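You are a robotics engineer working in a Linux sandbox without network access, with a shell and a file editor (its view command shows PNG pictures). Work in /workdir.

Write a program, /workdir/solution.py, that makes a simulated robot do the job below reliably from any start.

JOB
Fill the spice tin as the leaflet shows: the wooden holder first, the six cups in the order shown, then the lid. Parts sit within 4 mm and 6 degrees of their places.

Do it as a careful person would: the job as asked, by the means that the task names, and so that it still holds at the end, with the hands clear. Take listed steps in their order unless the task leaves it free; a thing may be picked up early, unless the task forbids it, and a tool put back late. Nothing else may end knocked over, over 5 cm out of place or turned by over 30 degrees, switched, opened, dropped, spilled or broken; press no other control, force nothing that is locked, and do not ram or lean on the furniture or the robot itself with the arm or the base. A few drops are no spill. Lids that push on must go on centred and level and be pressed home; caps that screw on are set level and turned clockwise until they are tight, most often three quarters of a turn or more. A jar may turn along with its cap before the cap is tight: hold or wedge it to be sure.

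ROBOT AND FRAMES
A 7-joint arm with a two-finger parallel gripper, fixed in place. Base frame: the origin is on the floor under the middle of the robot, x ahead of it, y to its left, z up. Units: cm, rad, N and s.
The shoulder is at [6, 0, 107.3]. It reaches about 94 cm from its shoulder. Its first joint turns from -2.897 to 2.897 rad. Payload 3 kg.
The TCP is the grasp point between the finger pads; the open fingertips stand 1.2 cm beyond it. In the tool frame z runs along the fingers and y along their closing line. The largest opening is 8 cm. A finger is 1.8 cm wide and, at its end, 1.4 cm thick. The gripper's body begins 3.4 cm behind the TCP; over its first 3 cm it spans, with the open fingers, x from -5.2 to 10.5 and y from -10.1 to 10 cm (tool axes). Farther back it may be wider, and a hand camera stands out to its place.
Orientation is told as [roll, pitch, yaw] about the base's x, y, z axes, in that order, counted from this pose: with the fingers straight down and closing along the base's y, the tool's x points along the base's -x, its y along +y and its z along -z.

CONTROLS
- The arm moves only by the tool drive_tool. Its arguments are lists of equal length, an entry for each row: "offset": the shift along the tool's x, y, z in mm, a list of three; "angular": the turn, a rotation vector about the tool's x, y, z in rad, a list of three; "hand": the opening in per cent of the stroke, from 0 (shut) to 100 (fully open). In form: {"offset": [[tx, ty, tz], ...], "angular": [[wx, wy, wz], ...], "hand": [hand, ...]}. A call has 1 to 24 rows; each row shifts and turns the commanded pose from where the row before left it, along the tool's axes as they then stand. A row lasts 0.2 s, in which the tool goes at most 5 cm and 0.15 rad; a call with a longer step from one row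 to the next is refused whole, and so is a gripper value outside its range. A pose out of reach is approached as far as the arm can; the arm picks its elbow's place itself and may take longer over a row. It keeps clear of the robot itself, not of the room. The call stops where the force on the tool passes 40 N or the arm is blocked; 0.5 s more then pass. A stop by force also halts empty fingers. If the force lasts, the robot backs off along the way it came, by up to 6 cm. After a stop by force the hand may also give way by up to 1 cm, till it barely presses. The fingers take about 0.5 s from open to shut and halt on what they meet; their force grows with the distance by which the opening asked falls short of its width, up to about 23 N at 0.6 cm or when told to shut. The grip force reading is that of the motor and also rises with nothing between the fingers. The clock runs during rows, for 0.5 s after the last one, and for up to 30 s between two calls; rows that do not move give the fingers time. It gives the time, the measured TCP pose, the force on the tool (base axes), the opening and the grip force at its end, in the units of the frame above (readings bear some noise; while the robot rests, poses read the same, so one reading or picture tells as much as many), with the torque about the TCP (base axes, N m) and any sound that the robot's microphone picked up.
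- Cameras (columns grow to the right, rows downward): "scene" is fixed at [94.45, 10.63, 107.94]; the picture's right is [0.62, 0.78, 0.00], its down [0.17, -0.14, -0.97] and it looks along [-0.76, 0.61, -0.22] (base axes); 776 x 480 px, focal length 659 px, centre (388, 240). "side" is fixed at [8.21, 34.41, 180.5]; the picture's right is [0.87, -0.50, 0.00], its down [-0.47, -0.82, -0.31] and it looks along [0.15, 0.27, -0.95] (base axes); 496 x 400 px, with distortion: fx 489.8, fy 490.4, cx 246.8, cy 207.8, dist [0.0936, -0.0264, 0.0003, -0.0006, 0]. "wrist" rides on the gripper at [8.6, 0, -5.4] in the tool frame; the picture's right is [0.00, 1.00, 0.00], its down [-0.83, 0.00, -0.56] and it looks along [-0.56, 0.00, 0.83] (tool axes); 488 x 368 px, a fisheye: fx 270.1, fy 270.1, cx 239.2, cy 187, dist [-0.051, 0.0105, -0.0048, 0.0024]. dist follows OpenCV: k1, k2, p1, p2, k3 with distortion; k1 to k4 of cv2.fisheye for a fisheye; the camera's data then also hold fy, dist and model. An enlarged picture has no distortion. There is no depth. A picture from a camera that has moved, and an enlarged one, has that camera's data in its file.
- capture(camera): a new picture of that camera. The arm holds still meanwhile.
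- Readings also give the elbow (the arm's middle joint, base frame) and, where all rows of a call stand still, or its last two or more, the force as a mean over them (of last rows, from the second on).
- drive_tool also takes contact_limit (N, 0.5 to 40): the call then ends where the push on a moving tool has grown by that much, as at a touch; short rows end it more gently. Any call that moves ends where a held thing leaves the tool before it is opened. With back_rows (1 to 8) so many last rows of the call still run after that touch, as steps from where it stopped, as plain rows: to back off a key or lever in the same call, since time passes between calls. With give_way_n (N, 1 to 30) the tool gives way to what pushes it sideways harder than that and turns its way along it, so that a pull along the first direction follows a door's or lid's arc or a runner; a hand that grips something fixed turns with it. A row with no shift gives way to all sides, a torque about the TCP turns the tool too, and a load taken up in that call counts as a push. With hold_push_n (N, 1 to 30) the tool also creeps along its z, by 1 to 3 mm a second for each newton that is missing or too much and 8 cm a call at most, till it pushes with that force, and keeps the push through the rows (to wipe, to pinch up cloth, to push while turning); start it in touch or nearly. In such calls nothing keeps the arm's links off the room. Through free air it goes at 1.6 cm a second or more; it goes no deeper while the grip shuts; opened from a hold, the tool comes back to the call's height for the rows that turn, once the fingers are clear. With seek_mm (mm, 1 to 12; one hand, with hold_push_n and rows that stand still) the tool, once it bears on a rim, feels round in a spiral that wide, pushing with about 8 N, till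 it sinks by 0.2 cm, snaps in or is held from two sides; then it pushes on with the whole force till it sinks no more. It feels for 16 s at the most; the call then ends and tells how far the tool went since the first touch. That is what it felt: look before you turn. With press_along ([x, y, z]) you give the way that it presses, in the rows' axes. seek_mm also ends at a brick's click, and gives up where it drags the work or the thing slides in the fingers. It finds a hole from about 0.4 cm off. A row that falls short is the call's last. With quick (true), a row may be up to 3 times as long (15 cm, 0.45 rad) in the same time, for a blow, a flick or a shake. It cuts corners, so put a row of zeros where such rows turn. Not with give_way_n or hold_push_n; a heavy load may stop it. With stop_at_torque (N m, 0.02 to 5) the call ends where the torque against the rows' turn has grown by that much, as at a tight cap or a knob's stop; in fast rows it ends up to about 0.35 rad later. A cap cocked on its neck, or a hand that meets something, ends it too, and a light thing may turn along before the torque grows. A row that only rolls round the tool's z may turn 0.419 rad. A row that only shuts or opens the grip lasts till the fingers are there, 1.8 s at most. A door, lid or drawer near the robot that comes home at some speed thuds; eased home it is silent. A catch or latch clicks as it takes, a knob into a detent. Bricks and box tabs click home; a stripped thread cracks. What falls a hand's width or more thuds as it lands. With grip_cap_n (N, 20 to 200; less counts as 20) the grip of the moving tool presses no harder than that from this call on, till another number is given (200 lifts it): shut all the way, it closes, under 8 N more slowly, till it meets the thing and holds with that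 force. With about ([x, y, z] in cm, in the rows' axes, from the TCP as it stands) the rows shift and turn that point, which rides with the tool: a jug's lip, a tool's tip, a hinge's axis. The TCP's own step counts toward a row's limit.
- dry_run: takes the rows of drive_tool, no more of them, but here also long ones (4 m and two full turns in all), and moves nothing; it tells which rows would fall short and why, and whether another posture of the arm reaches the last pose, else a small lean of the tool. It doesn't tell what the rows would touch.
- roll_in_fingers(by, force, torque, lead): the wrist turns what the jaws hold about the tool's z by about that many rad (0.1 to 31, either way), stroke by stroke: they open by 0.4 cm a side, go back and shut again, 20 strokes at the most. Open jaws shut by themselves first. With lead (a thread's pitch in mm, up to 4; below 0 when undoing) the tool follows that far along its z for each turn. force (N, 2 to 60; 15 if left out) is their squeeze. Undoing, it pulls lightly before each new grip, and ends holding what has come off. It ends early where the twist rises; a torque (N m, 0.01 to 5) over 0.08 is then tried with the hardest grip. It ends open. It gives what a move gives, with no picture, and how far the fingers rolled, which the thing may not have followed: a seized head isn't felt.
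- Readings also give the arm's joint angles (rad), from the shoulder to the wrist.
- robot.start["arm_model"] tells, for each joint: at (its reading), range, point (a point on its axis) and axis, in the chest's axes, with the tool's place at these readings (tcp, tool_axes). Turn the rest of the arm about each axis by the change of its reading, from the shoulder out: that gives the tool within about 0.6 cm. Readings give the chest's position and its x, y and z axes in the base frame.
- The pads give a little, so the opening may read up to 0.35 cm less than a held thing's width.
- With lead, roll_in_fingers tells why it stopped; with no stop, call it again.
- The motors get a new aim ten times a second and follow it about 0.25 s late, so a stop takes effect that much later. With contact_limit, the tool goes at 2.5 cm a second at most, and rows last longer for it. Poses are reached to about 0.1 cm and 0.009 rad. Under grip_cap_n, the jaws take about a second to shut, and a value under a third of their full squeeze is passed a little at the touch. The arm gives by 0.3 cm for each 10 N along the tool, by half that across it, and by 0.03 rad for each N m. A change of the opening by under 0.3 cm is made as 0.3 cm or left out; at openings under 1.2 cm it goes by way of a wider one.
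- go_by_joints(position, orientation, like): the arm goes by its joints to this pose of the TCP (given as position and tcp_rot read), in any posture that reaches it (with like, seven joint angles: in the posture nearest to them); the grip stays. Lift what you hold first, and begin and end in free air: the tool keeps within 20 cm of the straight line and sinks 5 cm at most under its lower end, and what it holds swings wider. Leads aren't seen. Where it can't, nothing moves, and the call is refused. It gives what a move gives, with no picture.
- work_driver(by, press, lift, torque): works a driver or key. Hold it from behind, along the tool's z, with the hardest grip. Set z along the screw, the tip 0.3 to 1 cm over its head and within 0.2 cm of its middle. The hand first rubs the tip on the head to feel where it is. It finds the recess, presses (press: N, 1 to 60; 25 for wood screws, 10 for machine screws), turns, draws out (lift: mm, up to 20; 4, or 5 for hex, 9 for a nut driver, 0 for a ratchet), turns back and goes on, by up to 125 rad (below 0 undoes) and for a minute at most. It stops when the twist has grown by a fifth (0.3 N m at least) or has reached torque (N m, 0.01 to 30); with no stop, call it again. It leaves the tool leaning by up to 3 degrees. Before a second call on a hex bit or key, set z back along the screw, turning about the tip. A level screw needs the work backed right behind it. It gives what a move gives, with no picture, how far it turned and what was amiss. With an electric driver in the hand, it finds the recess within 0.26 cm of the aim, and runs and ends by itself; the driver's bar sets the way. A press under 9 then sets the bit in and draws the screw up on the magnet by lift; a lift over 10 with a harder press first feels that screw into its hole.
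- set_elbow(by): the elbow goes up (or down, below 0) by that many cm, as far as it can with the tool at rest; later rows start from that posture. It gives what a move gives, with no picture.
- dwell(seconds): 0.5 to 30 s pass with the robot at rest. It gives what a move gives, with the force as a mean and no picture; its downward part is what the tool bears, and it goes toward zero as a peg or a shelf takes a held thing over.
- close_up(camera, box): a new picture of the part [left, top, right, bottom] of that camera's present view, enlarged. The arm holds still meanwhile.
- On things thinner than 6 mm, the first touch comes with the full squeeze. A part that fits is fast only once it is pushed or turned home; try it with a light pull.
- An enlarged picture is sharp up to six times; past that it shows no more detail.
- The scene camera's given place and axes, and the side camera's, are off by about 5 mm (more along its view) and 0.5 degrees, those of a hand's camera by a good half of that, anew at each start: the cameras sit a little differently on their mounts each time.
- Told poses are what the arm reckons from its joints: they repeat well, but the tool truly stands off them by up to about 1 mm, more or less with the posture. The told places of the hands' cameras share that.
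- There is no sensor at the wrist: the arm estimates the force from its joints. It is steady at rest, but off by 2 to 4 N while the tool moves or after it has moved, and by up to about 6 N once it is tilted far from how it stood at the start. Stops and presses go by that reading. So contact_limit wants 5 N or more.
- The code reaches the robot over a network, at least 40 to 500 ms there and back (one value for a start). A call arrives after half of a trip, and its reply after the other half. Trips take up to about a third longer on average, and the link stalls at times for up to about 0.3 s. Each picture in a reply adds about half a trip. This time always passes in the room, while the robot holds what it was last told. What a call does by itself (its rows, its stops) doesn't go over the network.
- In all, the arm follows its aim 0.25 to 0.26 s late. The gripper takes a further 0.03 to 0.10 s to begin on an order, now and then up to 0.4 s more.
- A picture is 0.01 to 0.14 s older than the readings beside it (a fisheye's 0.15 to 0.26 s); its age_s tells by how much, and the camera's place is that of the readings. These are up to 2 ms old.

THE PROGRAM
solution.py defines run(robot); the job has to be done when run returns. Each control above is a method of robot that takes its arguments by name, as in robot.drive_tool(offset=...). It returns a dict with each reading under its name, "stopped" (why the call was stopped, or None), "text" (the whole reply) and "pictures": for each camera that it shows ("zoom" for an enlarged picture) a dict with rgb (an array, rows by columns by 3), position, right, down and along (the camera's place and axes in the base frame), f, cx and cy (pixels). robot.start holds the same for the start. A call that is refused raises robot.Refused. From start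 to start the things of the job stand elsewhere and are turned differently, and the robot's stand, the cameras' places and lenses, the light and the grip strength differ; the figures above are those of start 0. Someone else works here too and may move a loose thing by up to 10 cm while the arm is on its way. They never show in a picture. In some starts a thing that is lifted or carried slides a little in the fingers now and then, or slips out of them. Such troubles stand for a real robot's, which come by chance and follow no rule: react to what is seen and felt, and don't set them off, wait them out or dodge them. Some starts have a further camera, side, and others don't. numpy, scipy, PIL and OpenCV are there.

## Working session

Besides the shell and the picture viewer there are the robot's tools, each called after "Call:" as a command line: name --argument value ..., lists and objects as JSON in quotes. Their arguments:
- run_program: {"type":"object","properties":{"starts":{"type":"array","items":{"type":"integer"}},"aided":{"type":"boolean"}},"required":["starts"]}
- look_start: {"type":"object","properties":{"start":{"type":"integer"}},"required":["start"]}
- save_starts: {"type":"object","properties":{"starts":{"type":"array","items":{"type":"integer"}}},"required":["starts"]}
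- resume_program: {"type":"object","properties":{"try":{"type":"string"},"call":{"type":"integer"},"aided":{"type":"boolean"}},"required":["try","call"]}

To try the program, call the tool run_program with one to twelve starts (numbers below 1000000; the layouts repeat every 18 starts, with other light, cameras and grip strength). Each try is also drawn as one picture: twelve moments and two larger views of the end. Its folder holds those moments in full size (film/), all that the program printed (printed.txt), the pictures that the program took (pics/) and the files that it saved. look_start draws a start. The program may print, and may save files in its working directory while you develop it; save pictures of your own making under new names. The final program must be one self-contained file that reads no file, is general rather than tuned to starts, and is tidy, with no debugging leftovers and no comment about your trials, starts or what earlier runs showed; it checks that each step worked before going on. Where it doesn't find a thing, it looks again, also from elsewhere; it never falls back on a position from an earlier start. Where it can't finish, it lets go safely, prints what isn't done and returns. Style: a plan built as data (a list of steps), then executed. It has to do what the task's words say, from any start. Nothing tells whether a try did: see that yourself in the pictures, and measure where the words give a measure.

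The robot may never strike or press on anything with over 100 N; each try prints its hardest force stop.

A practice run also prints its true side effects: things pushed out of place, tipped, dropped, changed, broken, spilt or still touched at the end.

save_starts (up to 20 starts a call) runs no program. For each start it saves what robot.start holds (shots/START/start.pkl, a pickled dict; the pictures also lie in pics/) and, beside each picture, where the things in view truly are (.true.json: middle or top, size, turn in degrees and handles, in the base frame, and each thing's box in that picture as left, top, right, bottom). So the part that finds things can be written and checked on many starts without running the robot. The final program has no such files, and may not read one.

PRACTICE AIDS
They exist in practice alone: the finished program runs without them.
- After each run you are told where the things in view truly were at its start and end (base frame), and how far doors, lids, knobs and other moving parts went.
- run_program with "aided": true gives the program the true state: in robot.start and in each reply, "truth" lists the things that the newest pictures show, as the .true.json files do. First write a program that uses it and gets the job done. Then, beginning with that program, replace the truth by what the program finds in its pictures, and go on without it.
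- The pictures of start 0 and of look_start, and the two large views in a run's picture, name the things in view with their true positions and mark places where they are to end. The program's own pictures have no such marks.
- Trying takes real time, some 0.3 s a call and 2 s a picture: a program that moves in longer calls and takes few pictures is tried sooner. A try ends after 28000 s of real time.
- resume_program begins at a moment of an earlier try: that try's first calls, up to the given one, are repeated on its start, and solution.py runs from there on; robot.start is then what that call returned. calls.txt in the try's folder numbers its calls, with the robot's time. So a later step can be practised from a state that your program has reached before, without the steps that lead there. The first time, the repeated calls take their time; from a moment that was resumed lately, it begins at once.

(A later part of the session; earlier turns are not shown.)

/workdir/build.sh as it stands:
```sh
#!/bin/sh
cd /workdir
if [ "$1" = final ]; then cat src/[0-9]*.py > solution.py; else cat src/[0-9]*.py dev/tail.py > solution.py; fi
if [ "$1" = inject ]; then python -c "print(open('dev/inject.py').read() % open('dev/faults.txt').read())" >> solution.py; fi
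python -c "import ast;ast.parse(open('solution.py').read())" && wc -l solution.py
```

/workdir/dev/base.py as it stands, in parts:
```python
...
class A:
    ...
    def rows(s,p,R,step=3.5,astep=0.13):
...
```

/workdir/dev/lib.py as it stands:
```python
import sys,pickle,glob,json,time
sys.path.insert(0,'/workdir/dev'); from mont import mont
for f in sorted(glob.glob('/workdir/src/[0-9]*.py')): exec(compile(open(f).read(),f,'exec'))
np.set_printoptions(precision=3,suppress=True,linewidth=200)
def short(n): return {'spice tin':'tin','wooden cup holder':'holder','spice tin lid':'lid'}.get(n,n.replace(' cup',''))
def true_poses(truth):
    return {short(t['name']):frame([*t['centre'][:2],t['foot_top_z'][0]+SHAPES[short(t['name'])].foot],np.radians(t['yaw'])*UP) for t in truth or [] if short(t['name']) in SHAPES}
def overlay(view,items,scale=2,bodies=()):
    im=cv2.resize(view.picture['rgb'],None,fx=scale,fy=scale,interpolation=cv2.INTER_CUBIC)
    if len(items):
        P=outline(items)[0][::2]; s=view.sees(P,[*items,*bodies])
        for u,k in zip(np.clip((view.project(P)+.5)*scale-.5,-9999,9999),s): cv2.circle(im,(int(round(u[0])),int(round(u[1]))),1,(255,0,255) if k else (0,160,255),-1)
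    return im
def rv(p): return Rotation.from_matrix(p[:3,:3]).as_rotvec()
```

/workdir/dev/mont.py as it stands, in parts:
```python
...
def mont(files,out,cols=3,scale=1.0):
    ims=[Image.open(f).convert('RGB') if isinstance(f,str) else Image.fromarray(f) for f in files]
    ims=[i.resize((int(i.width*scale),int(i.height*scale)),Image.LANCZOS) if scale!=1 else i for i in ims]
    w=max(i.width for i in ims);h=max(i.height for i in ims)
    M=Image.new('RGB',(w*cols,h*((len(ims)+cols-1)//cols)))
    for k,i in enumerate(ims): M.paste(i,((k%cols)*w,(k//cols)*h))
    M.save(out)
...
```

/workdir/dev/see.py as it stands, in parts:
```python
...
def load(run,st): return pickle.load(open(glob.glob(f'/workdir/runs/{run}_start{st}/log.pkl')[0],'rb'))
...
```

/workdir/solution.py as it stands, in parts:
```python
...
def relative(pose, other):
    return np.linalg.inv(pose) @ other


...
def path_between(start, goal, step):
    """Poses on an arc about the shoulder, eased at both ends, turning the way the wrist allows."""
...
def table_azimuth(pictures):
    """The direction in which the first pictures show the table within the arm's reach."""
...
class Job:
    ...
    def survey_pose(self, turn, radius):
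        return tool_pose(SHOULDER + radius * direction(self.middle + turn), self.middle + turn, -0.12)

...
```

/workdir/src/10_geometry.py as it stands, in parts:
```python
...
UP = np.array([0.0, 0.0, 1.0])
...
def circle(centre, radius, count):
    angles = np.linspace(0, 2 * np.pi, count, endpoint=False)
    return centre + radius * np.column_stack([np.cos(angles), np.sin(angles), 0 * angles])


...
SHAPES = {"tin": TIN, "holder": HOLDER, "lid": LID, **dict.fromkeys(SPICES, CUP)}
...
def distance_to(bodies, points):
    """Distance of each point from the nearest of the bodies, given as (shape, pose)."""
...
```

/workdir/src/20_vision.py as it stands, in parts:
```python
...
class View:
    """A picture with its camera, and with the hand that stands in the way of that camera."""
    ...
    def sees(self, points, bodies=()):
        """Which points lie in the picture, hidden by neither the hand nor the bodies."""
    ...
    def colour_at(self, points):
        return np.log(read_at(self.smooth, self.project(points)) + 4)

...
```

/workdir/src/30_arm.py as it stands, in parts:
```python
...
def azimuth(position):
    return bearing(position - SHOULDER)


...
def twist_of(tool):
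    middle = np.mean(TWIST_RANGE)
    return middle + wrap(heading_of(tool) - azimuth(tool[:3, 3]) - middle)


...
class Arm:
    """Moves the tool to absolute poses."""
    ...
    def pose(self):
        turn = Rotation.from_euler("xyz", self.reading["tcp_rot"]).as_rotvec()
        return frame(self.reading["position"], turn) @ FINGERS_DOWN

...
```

View /workdir/runs/013_start54/film.png

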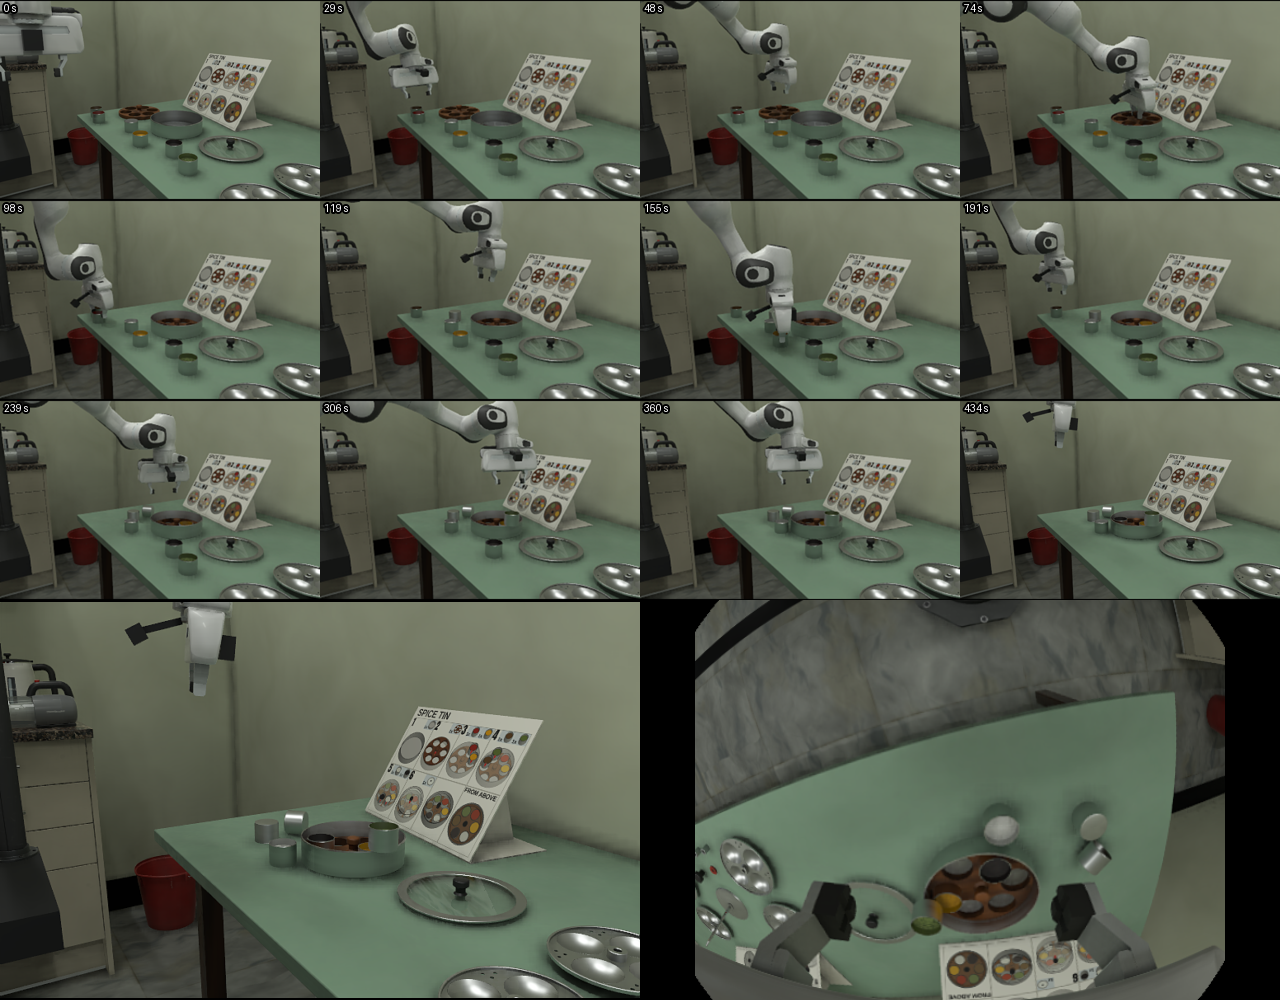

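```bash
cd /workdir && ls runs/013_start52 runs/013_start52/pics | head -30; cat > /tmp/x.py <<'EOF'
exec(open('/workdir/dev/lib.py').read())
ims=[]
for f in sorted(glob.glob('/workdir/runs/013_start52/pics/*.png'))[:6]:
    im=cv2.imread(f)[...,::-1].copy(); ims.append(cv2.resize(im,(488,368)))
    c=np.log(cv2.GaussianBlur(im.astype(np.float32),(0,0),.8)[::3,::3].reshape(-1,3)+4)
    g=(c@[-1,2,-1]>0.27),(c@[-1,1,0]>0.13),(c@[0,1,-1]<0.45)
    print(f,[x.mean().round(2) for x in g],(g[0]&g[1]&g[2]).mean().round(3))
mont(ims,'/tmp/a.png',3,1)
EOF
python /tmp/x.py; ls runs/013_start57 runs/013_start57/pics
```

```text
runs/013_start52:
calls.txt
dev.txt
film
film.png
pics
printed.txt
scenes.pkl
solution.py

runs/013_start52/pics:
000_scene.json
000_scene.png
000_side.json
000_side.png
000_wrist.json
000_wrist.png
002_wrist.json
002_wrist.png
005_wrist.json
005_wrist.png
008_wrist.json
008_wrist.png
010_wrist.json
010_wrist.png
013_wrist.json
013_wrist.png
015_wrist.json
015_wrist.png
018_wrist.json
/workdir/runs/013_start52/pics/000_scene.png [np.float64(0.26), np.float64(0.25), np.float64(0.99)] 0.252
/workdir/runs/013_start52/pics/000_side.png [np.float64(0.28), np.float64(0.0), np.float64(1.0)] 0.0
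/workdir/runs/013_start52/pics/000_wrist.png [np.float64(0.19), np.float64(0.0), np.float64(0.99)] 0.001
/workdir/runs/013_start52/pics/002_wrist.png [np.float64(0.23), np.float64(0.0), np.float64(0.99)] 0.003
/workdir/runs/013_start52/pics/005_wrist.png [np.float64(0.23), np.float64(0.0), np.float64(0.99)] 0.002
/workdir/runs/013_start52/pics/008_wrist.png [np.float64(0.16), np.float64(0.0), np.float64(0.99)] 0.003
runs/013_start57:
calls.txt
dev.txt
film
film.png
pics
printed.txt
scenes.pkl
solution.py

runs/013_start57/pics:
000_scene.json
000_scene.png
000_side.json
000_side.png
000_wrist.json
000_wrist.png
```

Call:
save_starts --starts '[52,57]'

```text
shots/52: start.pkl, pics/000_scene.true.json, pics/000_wrist.true.json, pics/000_side.true.json
shots/57: start.pkl, pics/000_scene.true.json, pics/000_wrist.true.json, pics/000_side.true.json
```

View /tmp/a.png

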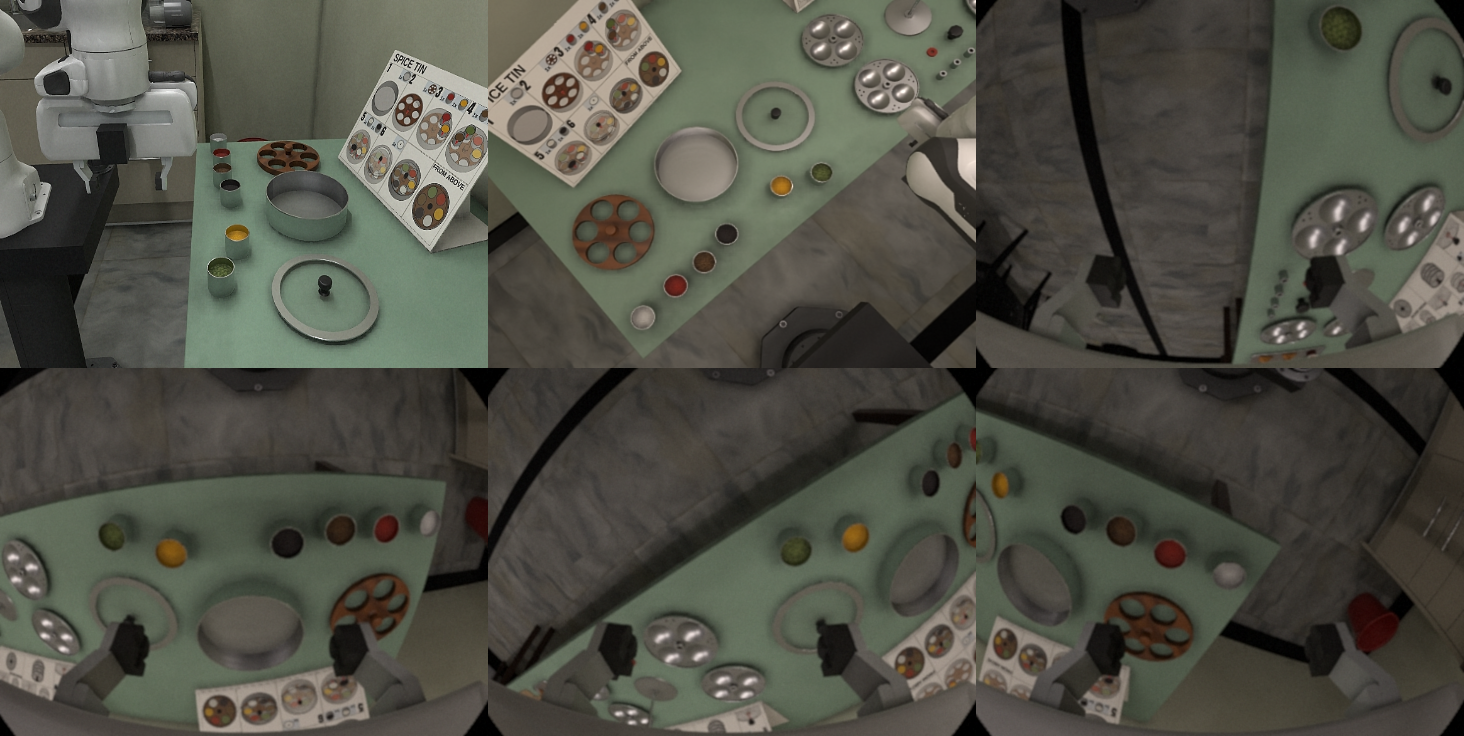

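Call:
save_starts --starts '[200,201,202,203,204,205,206,207,208,209,210,211,212,213,214,215,216,217,218,219]'

```text
shots/200: start.pkl, pics/000_scene.true.json, pics/000_wrist.true.json, pics/000_side.true.json
shots/201: start.pkl, pics/000_scene.true.json, pics/000_wrist.true.json, pics/000_side.true.json
shots/202: start.pkl, pics/000_scene.true.json, pics/000_wrist.true.json, pics/000_side.true.json
shots/203: start.pkl, pics/000_scene.true.json, pics/000_wrist.true.json, pics/000_side.true.json
shots/204: start.pkl, pics/000_scene.true.json, pics/000_wrist.true.json, pics/000_side.true.json
shots/205: start.pkl, pics/000_scene.true.json, pics/000_wrist.true.json, pics/000_side.true.json
shots/206: start.pkl, pics/000_scene.true.json, pics/000_wrist.true.json, pics/000_side.true.json
shots/207: start.pkl, pics/000_scene.true.json, pics/000_wrist.true.json, pics/000_side.true.json
shots/208: start.pkl, pics/000_scene.true.json, pics/000_wrist.true.json, pics/000_side.true.json
shots/209: start.pkl, pics/000_scene.true.json, pics/000_wrist.true.json, pics/000_side.true.json
shots/210: start.pkl, pics/000_scene.true.json, pics/000_wrist.true.json, pics/000_side.true.json
shots/211: start.pkl, pics/000_scene.true.json, pics/000_wrist.true.json, pics/000_side.true.json
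shots/212: start.pkl, pics/000_scene.true.json, pics/000_wrist.true.json, pics/000_side.true.json
shots/213: start.pkl, pics/000_scene.true.json, pics/000_wrist.true.json, pics/000_side.true.json
shots/214: start.pkl, pics/000_scene.true.json, pics/000_wrist.true.json, pics/000_side.true.json
shots/215: start.pkl, pics/000_scene.true.json, pics/000_wrist.true.json, pics/000_side.true.json
shots/216: start.pkl, pics/000_scene.true.json, pics/000_wrist.true.json, pics/000_side.true.json
shots/217: start.pkl, pics/000_scene.true.json, pics/000_wrist.true.json, pics/000_side.true.json
shots/218: start.pkl, pics/000_scene.true.json, pics/000_wrist.true.json, pics/000_side.true.json
shots/219: start.pkl, pics/000_scene.true.json, pics/000_wrist.true.json, pics/000_side.true.json
```

Call:
save_starts --starts '[220,221,222,223,224,225,226,227,228,229,230,231,232,233,234,235,236,237,238,239]'

```text
shots/220: start.pkl, pics/000_scene.true.json, pics/000_wrist.true.json, pics/000_side.true.json
shots/221: start.pkl, pics/000_scene.true.json, pics/000_wrist.true.json, pics/000_side.true.json
shots/222: start.pkl, pics/000_scene.true.json, pics/000_wrist.true.json, pics/000_side.true.json
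shots/223: start.pkl, pics/000_scene.true.json, pics/000_wrist.true.json, pics/000_side.true.json
shots/224: start.pkl, pics/000_scene.true.json, pics/000_wrist.true.json, pics/000_side.true.json
shots/225: start.pkl, pics/000_scene.true.json, pics/000_wrist.true.json, pics/000_side.true.json
shots/226: start.pkl, pics/000_scene.true.json, pics/000_wrist.true.json, pics/000_side.true.json
shots/227: start.pkl, pics/000_scene.true.json, pics/000_wrist.true.json, pics/000_side.true.json
shots/228: start.pkl, pics/000_scene.true.json, pics/000_wrist.true.json, pics/000_side.true.json
shots/229: start.pkl, pics/000_scene.true.json, pics/000_wrist.true.json, pics/000_side.true.json
shots/230: start.pkl, pics/000_scene.true.json, pics/000_wrist.true.json, pics/000_side.true.json
shots/231: start.pkl, pics/000_scene.true.json, pics/000_wrist.true.json, pics/000_side.true.json
shots/232: start.pkl, pics/000_scene.true.json, pics/000_wrist.true.json, pics/000_side.true.json
shots/233: start.pkl, pics/000_scene.true.json, pics/000_wrist.true.json, pics/000_side.true.json
shots/234: start.pkl, pics/000_scene.true.json, pics/000_wrist.true.json, pics/000_side.true.json
shots/235: start.pkl, pics/000_scene.true.json, pics/000_wrist.true.json, pics/000_side.true.json
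shots/236: start.pkl, pics/000_scene.true.json, pics/000_wrist.true.json, pics/000_side.true.json
shots/237: start.pkl, pics/000_scene.true.json, pics/000_wrist.true.json, pics/000_side.true.json
shots/238: start.pkl, pics/000_scene.true.json, pics/000_wrist.true.json, pics/000_side.true.json
shots/239: start.pkl, pics/000_scene.true.json, pics/000_wrist.true.json, pics/000_side.true.json
```

Call:
save_starts --starts '[240,241,242,243,244,245,246,247,248,249,250,251,252,253,254,255,256,257,258,259]'

```text
shots/240: start.pkl, pics/000_scene.true.json, pics/000_wrist.true.json, pics/000_side.true.json
shots/241: start.pkl, pics/000_scene.true.json, pics/000_wrist.true.json, pics/000_side.true.json
shots/242: start.pkl, pics/000_scene.true.json, pics/000_wrist.true.json, pics/000_side.true.json
shots/243: start.pkl, pics/000_scene.true.json, pics/000_wrist.true.json, pics/000_side.true.json
shots/244: start.pkl, pics/000_scene.true.json, pics/000_wrist.true.json, pics/000_side.true.json
shots/245: start.pkl, pics/000_scene.true.json, pics/000_wrist.true.json, pics/000_side.true.json
shots/246: start.pkl, pics/000_scene.true.json, pics/000_wrist.true.json, pics/000_side.true.json
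shots/247: start.pkl, pics/000_scene.true.json, pics/000_wrist.true.json, pics/000_side.true.json
shots/248: start.pkl, pics/000_scene.true.json, pics/000_wrist.true.json, pics/000_side.true.json
shots/249: start.pkl, pics/000_scene.true.json, pics/000_wrist.true.json, pics/000_side.true.json
shots/250: start.pkl, pics/000_scene.true.json, pics/000_wrist.true.json, pics/000_side.true.json
shots/251: start.pkl, pics/000_scene.true.json, pics/000_wrist.true.json, pics/000_side.true.json
shots/252: start.pkl, pics/000_scene.true.json, pics/000_wrist.true.json, pics/000_side.true.json
shots/253: start.pkl, pics/000_scene.true.json, pics/000_wrist.true.json, pics/000_side.true.json
shots/254: start.pkl, pics/000_scene.true.json, pics/000_wrist.true.json, pics/000_side.true.json
shots/255: start.pkl, pics/000_scene.true.json, pics/000_wrist.true.json, pics/000_side.true.json
shots/256: start.pkl, pics/000_scene.true.json, pics/000_wrist.true.json, pics/000_side.true.json
shots/257: start.pkl, pics/000_scene.true.json, pics/000_wrist.true.json, pics/000_side.true.json
shots/258: start.pkl, pics/000_scene.true.json, pics/000_wrist.true.json, pics/000_side.true.json
shots/259: start.pkl, pics/000_scene.true.json, pics/000_wrist.true.json, pics/000_side.true.json
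```

```bash
cd /workdir && cat > dev/g1.py <<'EOF'
exec(open('/workdir/dev/lib.py').read())
import os
S=sorted(int(s) for s in os.listdir('/workdir/shots')); rows={c:[] for c in ('wrist','scene','side')}; seen=set()
class R: pass
for s in S:
    st=pickle.load(open(f'/workdir/shots/{s}/start.pkl','rb')); r=R(); r.start=st; a=Arm(r)
    tr={}
    for f in glob.glob(f'/workdir/shots/{s}/pics/*.true.json'): tr.update(true_poses(json.load(open(f))['things']))
    key=(s%18,tuple(np.round(st['position'])))
    if key not in seen:
        seen.add(key); print(s,s%18,np.round(st['position'],1),np.round(st['tcp_rot'],2),'tw %.2f'%twist_of(a.pose),'az %.2f'%azimuth(a.pose[:3,3]),'tin az %.2f'%azimuth(tr['tin'][:3,3]),np.round(st['joint angles'],2),list(st['pictures']))
    P=np.vstack([circle(tr['tin'][:3,3]-5.1*UP,r,60) for r in (13,15)]); B=[(SHAPES[n],p) for n,p in tr.items()]
    P=P[distance_to(B,P+0.3*UP)>1.5]
    for c,p in st['pictures'].items():
        v=View(p,None,a.pose if c=='wrist' else None,8.0); k=v.sees(P,B)
        if k.sum()>20:
            col=np.median(v.colour_at(P[k]),0); rows[c].append([s,col[1]-col[0],col[1]-col[2],col[1]])
for c,r in rows.items():
    r=np.array(r); print(c,len(r)); print(np.percentile(r[:,1:],[0,2,10,50,90,98,100],axis=0).T)
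    print('lowest g/r',r[np.argsort(r[:,1])[:5]].round(2).tolist())
EOF
python dev/g1.py
```

```text
0 0 [-12.3  41.8 100.2] [0. 0. 0.] tw -1.98 az 1.98 tin az 1.37 [ 1.76 -0.19  0.22  2.47  0.05  0.86  1.94] ['scene', 'wrist', 'side']
1 1 [ 15.5  47.8 100.1] [0. 0. 0.] tw -1.37 az 1.37 tin az 1.45 [ 1.35 -0.09  0.02  2.37  0.    0.86  1.37] ['scene', 'wrist', 'side']
2 2 [ 36.7  42.3 103.5] [0. 0. 0.] tw -0.94 az 0.94 tin az 1.32 [ 0.93 -0.04  0.01  2.21  0.    0.97  0.94] ['scene', 'wrist', 'side']
3 3 [  7.5  43.5 104.2] [0. 0. 0.] tw -1.53 az 1.54 tin az 1.50 [ 1.19 -0.32  0.33  2.48  0.13  0.97  1.44] ['scene', 'wrist', 'side']
4 4 [ 38.3  27.3 108.4] [ 0.  0. -0.] tw -0.70 az 0.70 tin az 1.40 [ 0.69 -0.39  0.01  2.44  0.    1.09  0.7 ] ['scene', 'wrist', 'side']
5 5 [ 26.8  39.2 102.4] [ 0.  0. -0.] tw -1.08 az 1.08 tin az 1.36 [ 1.07 -0.25  0.01  2.48  0.    0.92  1.08] ['scene', 'wrist', 'side']
6 6 [ 36.9  14.6 106.9] [ 0.  0. -0.] tw -0.44 az 0.44 tin az 1.46 [ 0.43 -0.65  0.01  2.69  0.01  1.11  0.44] ['scene', 'wrist', 'side']
7 7 [ 43.3  21.9 105.4] [-0.  0.  0.] tw -0.53 az 0.53 tin az 1.32 [ 0.5  -0.33  0.03  2.47  0.01  1.    0.52] ['scene', 'wrist', 'side']
8 8 [ 41.4 -12.7 103.4] [0. 0. 0.] tw 0.34 az -0.34 tin az 0.57 [-0.33 -0.48 -0.02  2.66 -0.01  0.97 -0.34] ['scene', 'wrist', 'side']
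9 9 [  4.   50.2 101. ] [0. 0. 0.] tw -1.61 az 1.61 tin az 1.26 [ 1.29 -0.06  0.31  2.31  0.03  0.89  1.59] ['scene', 'wrist', 'side']
10 10 [ 41.3  37.8 100.4] [0. 0. 0.] tw -0.82 az 0.82 tin az 1.33 [ 0.82 -0.01  0.    2.26  0.    0.88  0.82] ['scene', 'wrist', 'side']
11 11 [ 5.1 37.8 99.5] [ 0.  0. -0.] tw -1.60 az 1.59 tin az 1.38 [ 1.2  -0.45  0.41  2.7   0.23  0.86  1.42] ['scene', 'wrist', 'side']
12 12 [  4.5  41.5 109.5] [0. 0. 0.] tw -1.61 az 1.61 tin az 1.31 [ 1.13 -0.47  0.43  2.44  0.21  1.14  1.43] ['scene', 'wrist', 'side']
13 13 [ 45.5 -17.  107. ] [0. 0. 0.] tw 0.41 az -0.41 tin az 0.53 [-0.05 -0.38 -0.34  2.45 -0.14  1.05 -0.29] ['scene', 'wrist', 'side']
14 14 [ 25.9  48.6 104.7] [0. 0. 0.] tw -1.18 az 1.18 tin az 1.22 [ 1.18 -0.04  0.    2.18  0.    1.    1.18] ['scene', 'wrist', 'side']
15 15 [ 38.3  29.8 107. ] [0. 0. 0.] tw -0.75 az 0.75 tin az 1.39 [ 0.73 -0.32  0.01  2.42  0.    1.04  0.74] ['scene', 'wrist', 'side']
16 16 [ -8.3  47.8 104.9] [ 0.  0. -0.] tw -1.86 az 1.86 tin az 1.53 [ 1.11 -0.16  0.73  2.27  0.13  1.    1.77] ['scene', 'wrist', 'side']
17 17 [  7.   37.9 100.4] [-0.  0.  0.] tw -1.54 az 1.54 tin az 1.44 [ 1.26 -0.44  0.29  2.7   0.16  0.88  1.42] ['scene', 'wrist', 'side']
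52 16 [40.2 39.  99.3] [0. 0. 0.] tw -0.85 az 0.85 tin az 1.53 [0.84 0.01 0.01 2.27 0.   0.86 0.85] ['scene', 'wrist', 'side']
57 3 [-12.5  36.7 109.2] [0. 0. 0.] tw -2.04 az 2.04 tin az 1.50 [ 0.94 -0.78  0.92  2.42  0.62  1.31  1.52] ['scene', 'wrist', 'side']
200 2 [ 18.8  32.5 103.5] [-0. -0.  0.] tw -1.19 az 1.20 tin az 1.32 [ 1.18 -0.58  0.02  2.73  0.01  1.    1.19] ['scene', 'wrist', 'side']
201 3 [ 37.5  29.5 103. ] [0. 0. 0.] tw -0.75 az 0.75 tin az 1.50 [ 0.75 -0.3   0.    2.51  0.    0.93  0.75] ['scene', 'wrist', 'side']
202 4 [-11.2  53.5  98.8] [0. 0. 0.] tw -1.88 az 1.88 tin az 1.40 [ 2.17  0.14 -0.3   2.12  0.05  0.88  1.84] ['scene', 'wrist', 'side']
203 5 [20.2 40.8 99. ] [0. 0. 0.] tw -1.24 az 1.24 tin az 1.36 [ 1.23 -0.23  0.01  2.56  0.    0.82  1.23] ['scene', 'wrist', 'side']
204 6 [ 5.6 37.9 99.6] [ 0. -0.  0.] tw -1.58 az 1.58 tin az 1.46 [ 1.19 -0.45  0.4   2.7   0.22  0.86  1.41] ['scene', 'wrist', 'side']
205 7 [ -5.6  47.3 101.5] [0. 0. 0.] tw -1.81 az 1.81 tin az 1.32 [ 0.69 -0.25  1.1   2.35  0.28  0.93  1.6 ] ['scene', 'wrist', 'side']
206 8 [ 44.9  11.6 106. ] [0. 0. 0.] tw -0.29 az 0.29 tin az 0.57 [ 0.25 -0.42  0.04  2.54  0.02  1.03  0.28] ['scene', 'wrist', 'side']
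207 9 [ 45.2  17.6 100.2] [ 0.  0. -0.] tw -0.42 az 0.42 tin az 1.26 [ 0.42 -0.26  0.    2.55  0.    0.85  0.42] ['scene', 'wrist', 'side']
208 10 [ 40.7  26.3 107.3] [ 0.  0. -0.] tw -0.65 az 0.65 tin az 1.33 [ 0.61 -0.34  0.04  2.43  0.01  1.05  0.64] ['scene', 'wrist', 'side']
209 11 [28.8 47.9 98.4] [ 0.  0. -0.] tw -1.13 az 1.13 tin az 1.38 [ 1.11  0.06  0.02  2.24 -0.    0.85  1.13] ['scene', 'wrist', 'side']
210 12 [ 29.4  44.6 101.4] [0. 0. 0.] tw -1.09 az 1.09 tin az 1.31 [ 1.06 -0.06  0.02  2.3   0.    0.9   1.08] ['scene', 'wrist', 'side']
211 13 [ 37.4  -5.8 107. ] [0. 0. 0.] tw 0.18 az -0.18 tin az 0.53 [ 0.01 -0.75 -0.18  2.74 -0.13  1.15 -0.06] ['scene', 'wrist', 'side']
212 14 [ 8.8 36.4 99.2] [-0. -0.  0.] tw -1.49 az 1.49 tin az 1.22 [ 1.31 -0.46  0.19  2.75  0.11  0.85  1.4 ] ['scene', 'wrist', 'side']
213 15 [ 47.4  15.6 102.4] [0. 0. 0.] tw -0.36 az 0.36 tin az 1.39 [ 0.35 -0.26  0.    2.48  0.    0.92  0.36] ['scene', 'wrist', 'side']
214 16 [-19.3  36.2  98.3] [-0.  0. -0.] tw -2.18 az 2.18 tin az 1.53 [ 0.84 -0.72  1.3   2.48  0.81  1.07  1.59] ['scene', 'wrist', 'side']
215 17 [-18.8  48.5 107.9] [0. 0. 0.] tw -2.04 az 2.04 tin az 1.44 [ 1.86 -0.02  0.18  2.07  0.    1.09  2.04] ['scene', 'wrist', 'side']
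216 0 [ 21.4  50.8 103.8] [0. 0. 0.] tw -1.28 az 1.28 tin az 1.37 [ 1.26 -0.02  0.01  2.18  0.    0.98  1.28] ['scene', 'wrist', 'side']
217 1 [ 47.8  23.  102.5] [0. 0. 0.] tw -0.50 az 0.50 tin az 1.45 [ 0.5  -0.15  0.    2.37  0.    0.92  0.5 ] ['scene', 'wrist', 'side']
218 2 [19.4 43.9 99.9] [0. 0. 0.] tw -1.27 az 1.27 tin az 1.32 [ 1.26 -0.17  0.01  2.46  0.    0.85  1.27] ['scene', 'wrist', 'side']
219 3 [  3.4  53.2 104. ] [0. 0. 0.] tw -1.62 az 1.62 tin az 1.50 [ 1.59 -0.01  0.03  2.17  0.    0.99  1.62] ['scene', 'wrist', 'side']
220 4 [  5.7  40.  105.9] [0. 0. 0.] tw -1.58 az 1.58 tin az 1.40 [ 1.16 -0.47  0.39  2.55  0.2   1.04  1.41] ['scene', 'wrist', 'side']
221 5 [ 0.4 38.  98.4] [0. 0. 0.] tw -1.72 az 1.72 tin az 1.36 [ 1.04 -0.47  0.7   2.69  0.39  0.86  1.42] ['scene', 'wrist', 'side']
222 6 [ -7.7  43.4 106.5] [0. 0. 0.] tw -1.88 az 1.88 tin az 1.46 [ 1.22 -0.33  0.62  2.38  0.22  1.05  1.7 ] ['scene', 'wrist', 'side']
223 7 [ -3.9  44.  107.4] [0. 0. 0.] tw -1.79 az 1.79 tin az 1.32 [ 1.03 -0.39  0.71  2.37  0.28  1.09  1.57] ['scene', 'wrist', 'side']
224 8 [ 37.6  40.5 105.3] [ 0. -0.  0.] tw -0.91 az 0.91 tin az 0.57 [ 0.9  -0.08  0.01  2.21  0.    1.01  0.91] ['scene', 'wrist', 'side']
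225 9 [41.  14.2 99.3] [0. 0. 0.] tw -0.39 az 0.39 tin az 1.26 [ 0.36 -0.41  0.03  2.71  0.02  0.84  0.37] ['scene', 'wrist', 'side']
226 10 [-9.6 46.9 98.8] [-0.  0.  0.] tw -1.89 az 1.89 tin az 1.33 [ 1.22 -0.06  0.67  2.36  0.05  0.83  1.85] ['scene', 'wrist', 'side']
227 11 [  5.9  49.5 103.4] [ 0. -0.  0.] tw -1.57 az 1.57 tin az 1.38 [ 1.16 -0.12  0.4   2.3   0.06  0.95  1.53] ['scene', 'wrist', 'side']
228 12 [ 12.8  48.8 106.3] [0. 0. 0.] tw -1.43 az 1.43 tin az 1.31 [ 1.32 -0.15  0.11  2.26  0.02  1.03  1.42] ['scene', 'wrist', 'side']
229 13 [ 48.1  -6.6 103.5] [ 0.  0. -0.] tw 0.15 az -0.15 tin az 0.53 [-0.12 -0.32 -0.04  2.52 -0.01  0.95 -0.14] ['scene', 'wrist', 'side']
230 14 [ 37.   31.4 104.3] [0. 0. 0.] tw -0.79 az 0.79 tin az 1.22 [ 0.78 -0.29  0.    2.46  0.    0.97  0.79] ['scene', 'wrist', 'side']
231 15 [ 38.2  29.8 100.3] [-0.  0.  0.] tw -0.75 az 0.75 tin az 1.39 [ 0.73 -0.23  0.02  2.52  0.    0.86  0.74] ['scene', 'wrist', 'side']
232 16 [ 15.   34.6 105.6] [ 0. -0. -0.] tw -1.32 az 1.32 tin az 1.53 [ 1.31 -0.58  0.    2.67  0.    1.05  1.31] ['scene', 'wrist', 'side']
233 17 [-14.9  50.7 103.1] [0. 0. 0.] tw -1.96 az 1.96 tin az 1.44 [ 2.04  0.04 -0.08  2.12  0.    0.97  1.96] ['scene', 'wrist', 'side']
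234 0 [ 21.1  35.1 108. ] [ 0.  0. -0.] tw -1.17 az 1.16 tin az 1.37 [ 1.15 -0.52  0.02  2.56  0.01  1.1   1.16] ['scene', 'wrist', 'side']
236 2 [ 3.1 47.4 98.4] [0. 0. 0.] tw -1.63 az 1.63 tin az 1.32 [ 0.98 -0.12  0.65  2.42  0.1   0.82  1.56] ['scene', 'wrist', 'side']
237 3 [ 26.1  48.6 101.4] [0. 0. 0.] tw -1.18 az 1.18 tin az 1.50 [1.17 0.   0.01 2.22 0.   0.92 1.18] ['scene', 'wrist', 'side']
238 4 [ 50.8  21.2 109.1] [0. 0. 0.] tw -0.44 az 0.44 tin az 1.40 [ 0.43 -0.17  0.01  2.21  0.    1.1   0.44] ['scene', 'wrist', 'side']
239 5 [  4.4  39.  107.9] [0. 0. 0.] tw -1.61 az 1.61 tin az 1.36 [ 1.18 -0.53  0.39  2.54  0.22  1.11  1.43] ['scene', 'wrist', 'side']
240 6 [-11.6  47.3 101.2] [0. 0. 0.] tw -1.93 az 1.93 tin az 1.46 [ 0.73 -0.15  1.18  2.29  0.17  0.91  1.8 ] ['scene', 'wrist', 'side']
241 7 [  2.9  52.6 104.3] [0. 0. 0.] tw -1.63 az 1.63 tin az 1.32 [ 1.46 -0.03  0.17  2.18  0.01  0.99  1.62] ['scene', 'wrist', 'side']
242 8 [ 40.7  26.3 100.6] [-0.  0.  0.] tw -0.65 az 0.65 tin az 0.57 [ 0.64 -0.25  0.01  2.52  0.    0.87  0.65] ['scene', 'wrist', 'side']
243 9 [ -3.   41.  101.8] [ 0.  0. -0.] tw -1.79 az 1.79 tin az 1.26 [ 1.08 -0.41  0.7   2.55  0.32  0.94  1.54] ['scene', 'wrist', 'side']
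244 10 [ 11.2  53.6 106.2] [ 0.  0. -0.] tw -1.48 az 1.47 tin az 1.33 [ 1.46 -0.02  0.01  2.12  0.    1.04  1.47] ['scene', 'wrist', 'side']
245 11 [ 50.9  20.2 102.8] [-0.  0. -0.] tw -0.42 az 0.42 tin az 1.38 [ 0.42 -0.11  0.    2.32  0.    0.94  0.42] ['scene', 'wrist', 'side']
246 12 [ 13.1  50.  105.3] [-0.  0.  0.] tw -1.43 az 1.43 tin az 1.31 [ 1.35 -0.11  0.08  2.24  0.01  1.01  1.42] ['scene', 'wrist', 'side']
247 13 [42.   8.3 99.5] [ 0. -0. -0.] tw -0.23 az 0.23 tin az 0.53 [ 0.22 -0.44  0.01  2.74  0.    0.85  0.22] ['scene', 'wrist', 'side']
248 14 [ -0.3  38.8 105.7] [0. 0. 0.] tw -1.73 az 1.73 tin az 1.22 [ 1.03 -0.58  0.65  2.56  0.38  1.09  1.42] ['scene', 'wrist', 'side']
249 15 [ 11.9  49.  101.7] [0. 0. 0.] tw -1.45 az 1.45 tin az 1.39 [ 1.34 -0.1   0.11  2.33  0.01  0.91  1.44] ['scene', 'wrist', 'side']
250 16 [  2.6  41.4 103.4] [ 0.  0. -0.] tw -1.65 az 1.65 tin az 1.53 [ 1.03 -0.43  0.61  2.54  0.29  0.98  1.42] ['scene', 'wrist', 'side']
251 17 [ 18.9  35.  104.4] [ 0.  0. -0.] tw -1.22 az 1.22 tin az 1.44 [ 1.19 -0.51  0.02  2.65  0.02  1.    1.21] ['scene', 'wrist', 'side']
252 0 [ -5.4  42.4 106.4] [0. 0. 0.] tw -1.83 az 1.83 tin az 1.37 [ 1.16 -0.4   0.64  2.43  0.27  1.06  1.62] ['scene', 'wrist', 'side']
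253 1 [ 39.7  20.4 106.9] [0. 0. 0.] tw -0.54 az 0.54 tin az 1.45 [ 0.54 -0.47  0.    2.55  0.    1.06  0.54] ['scene', 'wrist', 'side']
254 2 [-9.1 54.6 98.7] [0. 0. 0.] tw -1.84 az 1.84 tin az 1.32 [ 2.22  0.16 -0.39  2.1   0.08  0.89  1.78] ['scene', 'wrist', 'side']
255 3 [ -6.8  41.  101.6] [-0.  0.  0.] tw -1.87 az 1.87 tin az 1.50 [ 1.33 -0.33  0.54  2.53  0.21  0.91  1.71] ['scene', 'wrist', 'side']
256 4 [ 34.3  43.3 104.2] [0. 0. 0.] tw -0.99 az 0.99 tin az 1.40 [ 0.98 -0.06  0.02  2.22  0.    0.98  0.99] ['scene', 'wrist', 'side']
257 5 [ 23.4  32.8 103.6] [ 0.  0. -0.] tw -1.08 az 1.08 tin az 1.36 [ 1.06 -0.51  0.02  2.67  0.01  0.98  1.08] ['scene', 'wrist', 'side']
258 6 [ 33.6  34.9 108. ] [-0.  0.  0.] tw -0.90 az 0.90 tin az 1.46 [ 0.92 -0.31 -0.01  2.38 -0.01  1.07  0.91] ['scene', 'wrist', 'side']
259 7 [ 38.   41.1 100.6] [0. 0. 0.] tw -0.91 az 0.91 tin az 1.32 [ 0.91 -0.    0.    2.25  0.    0.89  0.91] ['scene', 'wrist', 'side']
wrist 67
[[0.114 0.142 0.159 0.211 0.261 0.288 0.327]
 [0.    0.042 0.085 0.133 0.175 0.194 0.209]
 [4.349 4.541 4.678 4.799 4.932 4.946 5.033]]
lowest g/r [[249.0, 0.11, 0.19, 4.75], [209.0, 0.14, 0.14, 4.74], [9.0, 0.15, 0.15, 4.66], [244.0, 0.15, 0.17, 4.85], [11.0, 0.16, 0.2, 4.71]]
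scene 80
[[0.119 0.144 0.161 0.2   0.251 0.28  0.302]
 [0.05  0.061 0.084 0.13  0.176 0.202 0.239]
 [4.489 4.601 4.672 4.801 4.926 4.979 5.083]]
lowest g/r [[226.0, 0.12, 0.24, 4.8], [207.0, 0.14, 0.19, 4.67], [250.0, 0.14, 0.18, 4.92], [253.0, 0.15, 0.18, 4.97], [209.0, 0.16, 0.15, 4.74]]
side 80
[[0.083 0.107 0.148 0.202 0.236 0.272 0.304]
 [0.023 0.059 0.079 0.118 0.178 0.195 0.211]
 [4.521 4.553 4.635 4.768 4.889 4.975 5.108]]
lowest g/r [[57.0, 0.08, 0.17, 4.7], [52.0, 0.09, 0.19, 4.81], [236.0, 0.12, 0.18, 4.59], [207.0, 0.13, 0.19, 4.52], [244.0, 0.14, 0.2, 4.81]]
```

```bash
cd /workdir && ./build.sh final && cat >> solution.py <<'EOF'

def run(robot):
    np.set_printoptions(precision=2, suppress=True, linewidth=200)
    job = Job(robot); arm = job.arm
    print(robot.start['text'][:600])
    print({k: (v if k != 'arm_model' else '') for k, v in robot.start.items() if k not in ('pictures', 'text')})
    job.middle = table_azimuth(robot.start['pictures'])
    poses = path_between(arm.aim, job.survey_pose(0, 46), 3.0)
    steps = [relative(a, b) for a, b in zip([arm.aim] + poses, poses)][:24]
    rows = dict(offset=[(10 * s[:3, 3]).tolist() for s in steps], angular=[Rotation.from_matrix(s[:3, :3]).as_rotvec().tolist() for s in steps], hand=[100] * len(steps))
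    print(robot.dry_run(**rows)['text'])
    r = robot.drive_tool(**rows); print(r['stopped'], r['text'])
EOF
```

```text
1053 solution.py
```

Call:
run_program --starts '[57,214]' --aided true

```text
start 57: the program ran to its end; ended at 3 s after 2 calls; force stops 0; side effects: none; picture: runs/018_start57/film.png
truly, at the start (base frame, cm): spice tin middle [11.3, 74.0, 76.6], turned 165.0 degrees; wooden cup holder middle [-14.8, 73.1, 76.1], turned 94.0 degrees; turmeric cup middle [43.9, 56.9, 76.1], turned 35.0 degrees; chilli cup middle [-18.2, 56.2, 76.1], turned -28.0 degrees; fennel cup middle [25.5, 55.3, 76.1], turned -108.0 degrees; cumin cup middle [34.2, 51.3, 76.1], turned 161.0 degrees; mustard cup middle [17.1, 54.8, 76.1], turned 1.0 degrees; salt cup middle [-5.5, 56.1, 76.1], turned 89.0 degrees; spice tin lid middle [38.5, 74.9, 75.6], turned -176.0 degrees
truly, at the end (base frame, cm): spice tin middle [11.3, 74.0, 76.6], turned 165.0 degrees; wooden cup holder middle [-14.8, 73.1, 76.1], turned 94.0 degrees; turmeric cup middle [43.9, 56.9, 76.1], turned 35.0 degrees; chilli cup middle [-18.2, 56.2, 76.1], turned -28.0 degrees; fennel cup middle [25.5, 55.3, 76.1], turned -108.0 degrees; cumin cup middle [34.2, 51.3, 76.1], turned 161.0 degrees; mustard cup middle [17.1, 54.8, 76.1], turned 1.0 degrees; salt cup middle [-5.5, 56.1, 76.1], turned 89.0 degrees; spice tin lid middle [38.5, 74.9, 75.6], turned -176.0 degrees
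sition: [-0.01, 0.01, 107.3]
chest axes: [[1.0, -0.0004, 0.0], [0.0004, 1.0, 0.0], [0.0, 0.0, 1.0]]
{'stopped': None, 'clock': 0.0, 'position': [-12.54, 36.69, 109.25], 'tcp_rot': [0.002, 0.0, 0.0], 'wrist_force': [0.0, 0.0, 0.0], 'torque': [0.0, 0.0, 0.0], 'opening': 8.0, 'grasp_force': 0.0, 'joint angles': [0.941, -0.777, 0.925, 2.421, 0.618, 1.309, 1.518], 'elbow': [-10.32, -11.2, 133.3], 'chest position': [-0.01, 0.01, 107.3], 'chest axes': [[1.0, -0.0004, 0.0], [0.0004, 1.0, 0.0], [0.0, 0.0, 1.0]], 'truth': [{'name': 'spice tin', 'centre': [11.3, 74.0, 76.6], 'size': [20.0, 20.0, 5.2], 'yaw': 165.0, 'tilt': 0, 'foot_top_z': [74.0, 79.2]}, {'name': 'wooden cup holder', 'centre': [-14.8, 73.1, 76.1], 'size': [18.9, 18.9, 4.3], 'yaw': 94.0, 'tilt': 0, 'foot_top_z': [74.0, 78.3]}, {'name': 'turmeric cup', 'centre': [43.9, 56.9, 76.1], 'size': [5.2, 5.2, 4.2], 'yaw': 35.0, 'tilt': 0, 'foot_top_z': [74.0, 78.2]}, {'name': 'chilli cup', 'centre': [-18.2, 56.2, 76.1], 'size': [5.2, 5.2, 4.2], 'yaw': -28.0, 'tilt': 0, 'foot_top_z': [74.0, 78.2]}, {'name': 'fennel cup', 'centre': [25.5, 55.3, 76.1], 'size': [5.2, 5.2, 4.2], 'yaw': -108.0, 'tilt': 0, 'foot_top_z': [74.0, 78.2]}, {'name': 'cumin cup', 'centre': [34.2, 51.3, 76.1], 'size': [5.2, 5.2, 4.2], 'yaw': 161.0, 'tilt': 0, 'foot_top_z': [74.0, 78.2]}, {'name': 'mustard cup', 'centre': [17.1, 54.8, 76.1], 'size': [5.2, 5.2, 4.2], 'yaw': 1.0, 'tilt': 0, 'foot_top_z': [74.0, 78.2]}, {'name': 'salt cup', 'centre': [-5.5, 56.1, 76.1], 'size': [5.2, 5.2, 4.2], 'yaw': 89.0, 'tilt': 0, 'foot_top_z': [74.0, 78.2]}, {'name': 'spice tin lid', 'centre': [38.5, 74.9, 75.6], 'size': [20.1, 20.1, 3.3], 'yaw': -176.0, 'tilt': 0, 'foot_top_z': [74.0, 77.3]}], 'arm_model': ''}
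would fall short: row 6, 7, 8, 9, 10, 11, 12, 13, 14, 15, 16, 17, 18, 19, 20, 21, 24 (row 6: the arm would meet the robot's body; short by 1.2 cm and 0.052 rad; another posture of the arm reaches the last pose)
None clock: 2.9
position: [-8.54, 39.32, 108.92]
tcp_rot: [0.0, 0.015, 0.225]
wrist_force: [-0.8, -1.0, 0.0]
torque: [-0.06, -0.06, -0.01]
opening: 8.0
grasp_force: 0.1
joint angles: [0.408, -1.271, 1.063, 2.344, 1.012, 1.707, 0.866]
elbow: [-23.5, -4.9, 120.49]
out of reach, approached as far as the arm can: row 6 (row 6: the arm would meet the robot's body; short by 1.2 cm and 0.052 rad)
joints allow a turn about the tool's z of: [1.222, 0.0]
chest position: [-0.01, 0.01, 107.3]
chest axes: [[1.0, 0.0, 0.0], [0.0, 1.0, 0.0], [0.0, 0.0, 1.0]]

start 214: the program ran to its end; ended at 5 s after 2 calls; force stops 0; side effects: none; picture: runs/018_start214/film.png
truly, at the start (base frame, cm): spice tin middle [8.9, 73.3, 76.6], turned -179.0 degrees; wooden cup holder middle [-16.8, 73.6, 76.1], turned 138.0 degrees; turmeric cup middle [20.4, 55.7, 76.1], turned 50.0 degrees; chilli cup middle [-14.1, 53.3, 76.1], turned 59.0 degrees; fennel cup middle [30.0, 52.0, 76.1], turned -132.0 degrees; cumin cup middle [-5.7, 53.3, 76.1], turned 76.0 degrees; mustard cup middle [2.6, 55.1, 76.1], turned 161.0 degrees; salt cup middle [-23.9, 52.6, 76.1], turned -108.0 degrees; spice tin lid middle [33.4, 71.5, 75.6], turned -179.0 degrees
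truly, at the end (base frame, cm): spice tin middle [8.9, 73.3, 76.6], turned -179.0 degrees; wooden cup holder middle [-16.8, 73.6, 76.1], turned 138.0 degrees; turmeric cup middle [20.4, 55.7, 76.1], turned 50.0 degrees; chilli cup middle [-14.1, 53.3, 76.1], turned 59.0 degrees; fennel cup middle [30.0, 52.0, 76.1], turned -132.0 degrees; cumin cup middle [-5.7, 53.3, 76.1], turned 76.0 degrees; mustard cup middle [2.6, 55.1, 76.1], turned 161.0 degrees; salt cup middle [-23.9, 52.6, 76.1], turned -108.0 degrees; spice tin lid middle [33.4, 71.5, 75.6], turned -179.0 degrees
, -8.79, 132.59]
chest position: [0.01, -0.01, 107.28]
chest axes: [[1.0, 0.0, 0.0], [0.0, 1.0, 0.0], [0.0, 0.0, 1.0]]
{'stopped': None, 'clock': 0.0, 'position': [-19.29, 36.19, 98.3], 'tcp_rot': [-0.002, 0.0, -0.002], 'wrist_force': [0.0, 0.0, 0.0], 'torque': [0.0, 0.0, 0.0], 'opening': 8.0, 'grasp_force': 0.0, 'joint angles': [0.838, -0.716, 1.299, 2.475, 0.806, 1.066, 1.587], 'elbow': [-12.6, -8.79, 132.59], 'chest position': [0.01, -0.01, 107.28], 'chest axes': [[1.0, 0.0, 0.0], [0.0, 1.0, 0.0], [0.0, 0.0, 1.0]], 'truth': [{'name': 'spice tin', 'centre': [8.9, 73.3, 76.6], 'size': [20.0, 20.0, 5.2], 'yaw': -179.0, 'tilt': 0, 'foot_top_z': [74.0, 79.2]}, {'name': 'wooden cup holder', 'centre': [-16.8, 73.6, 76.1], 'size': [18.9, 18.9, 4.3], 'yaw': 138.0, 'tilt': 0, 'foot_top_z': [74.0, 78.3]}, {'name': 'turmeric cup', 'centre': [20.4, 55.7, 76.1], 'size': [5.2, 5.2, 4.2], 'yaw': 50.0, 'tilt': 0, 'foot_top_z': [74.0, 78.2]}, {'name': 'chilli cup', 'centre': [-14.1, 53.3, 76.1], 'size': [5.2, 5.2, 4.2], 'yaw': 59.0, 'tilt': 0, 'foot_top_z': [74.0, 78.2]}, {'name': 'fennel cup', 'centre': [30.0, 52.0, 76.1], 'size': [5.2, 5.2, 4.2], 'yaw': -132.0, 'tilt': 0, 'foot_top_z': [74.0, 78.2]}, {'name':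 'cumin cup', 'centre': [-5.7, 53.3, 76.1], 'size': [5.2, 5.2, 4.2], 'yaw': 76.0, 'tilt': 0, 'foot_top_z': [74.0, 78.2]}, {'name': 'mustard cup', 'centre': [2.6, 55.1, 76.1], 'size': [5.2, 5.2, 4.2], 'yaw': 161.0, 'tilt': 0, 'foot_top_z': [74.0, 78.2]}, {'name': 'salt cup', 'centre': [-23.9, 52.6, 76.1], 'size': [5.2, 5.2, 4.2], 'yaw': -108.0, 'tilt': 0, 'foot_top_z': [74.0, 78.2]}, {'name': 'spice tin lid', 'centre': [33.4, 71.5, 75.6], 'size': [20.1, 20.1, 3.3], 'yaw': -179.0, 'tilt': 0, 'foot_top_z': [74.0, 77.3]}], 'arm_model': ''}
would fall short: row 11, 13, 16, 17, 18, 19, 20, 21, 22, 23, 24 (row 11: the arm would meet the robot's body; short by 1.2 cm and 0.052 rad; another posture of the arm reaches the last pose)
None clock: 4.6
position: [-8.95, 42.21, 101.46]
tcp_rot: [0.002, 0.046, 0.494]
wrist_force: [0.5, 0.7, -1.2]
torque: [-0.36, 0.02, 0.04]
opening: 8.0
grasp_force: 0.1
joint angles: [0.283, -1.417, 1.23, 2.354, 1.246, 1.735, 0.531]
elbow: [-25.8, -1.1, 114.78]
out of reach, approached as far as the arm can: row 11 (row 11: the arm would meet the robot's body; short by 1.2 cm and 0.052 rad)
joints allow a turn about the tool's z of: [1.571, 0.0]
chest position: [0.01, -0.01, 107.28]
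chest axes: [[1.0, 0.0, 0.0], [0.0, 1.0, 0.0], [0.0, 0.0, 1.0]]
```

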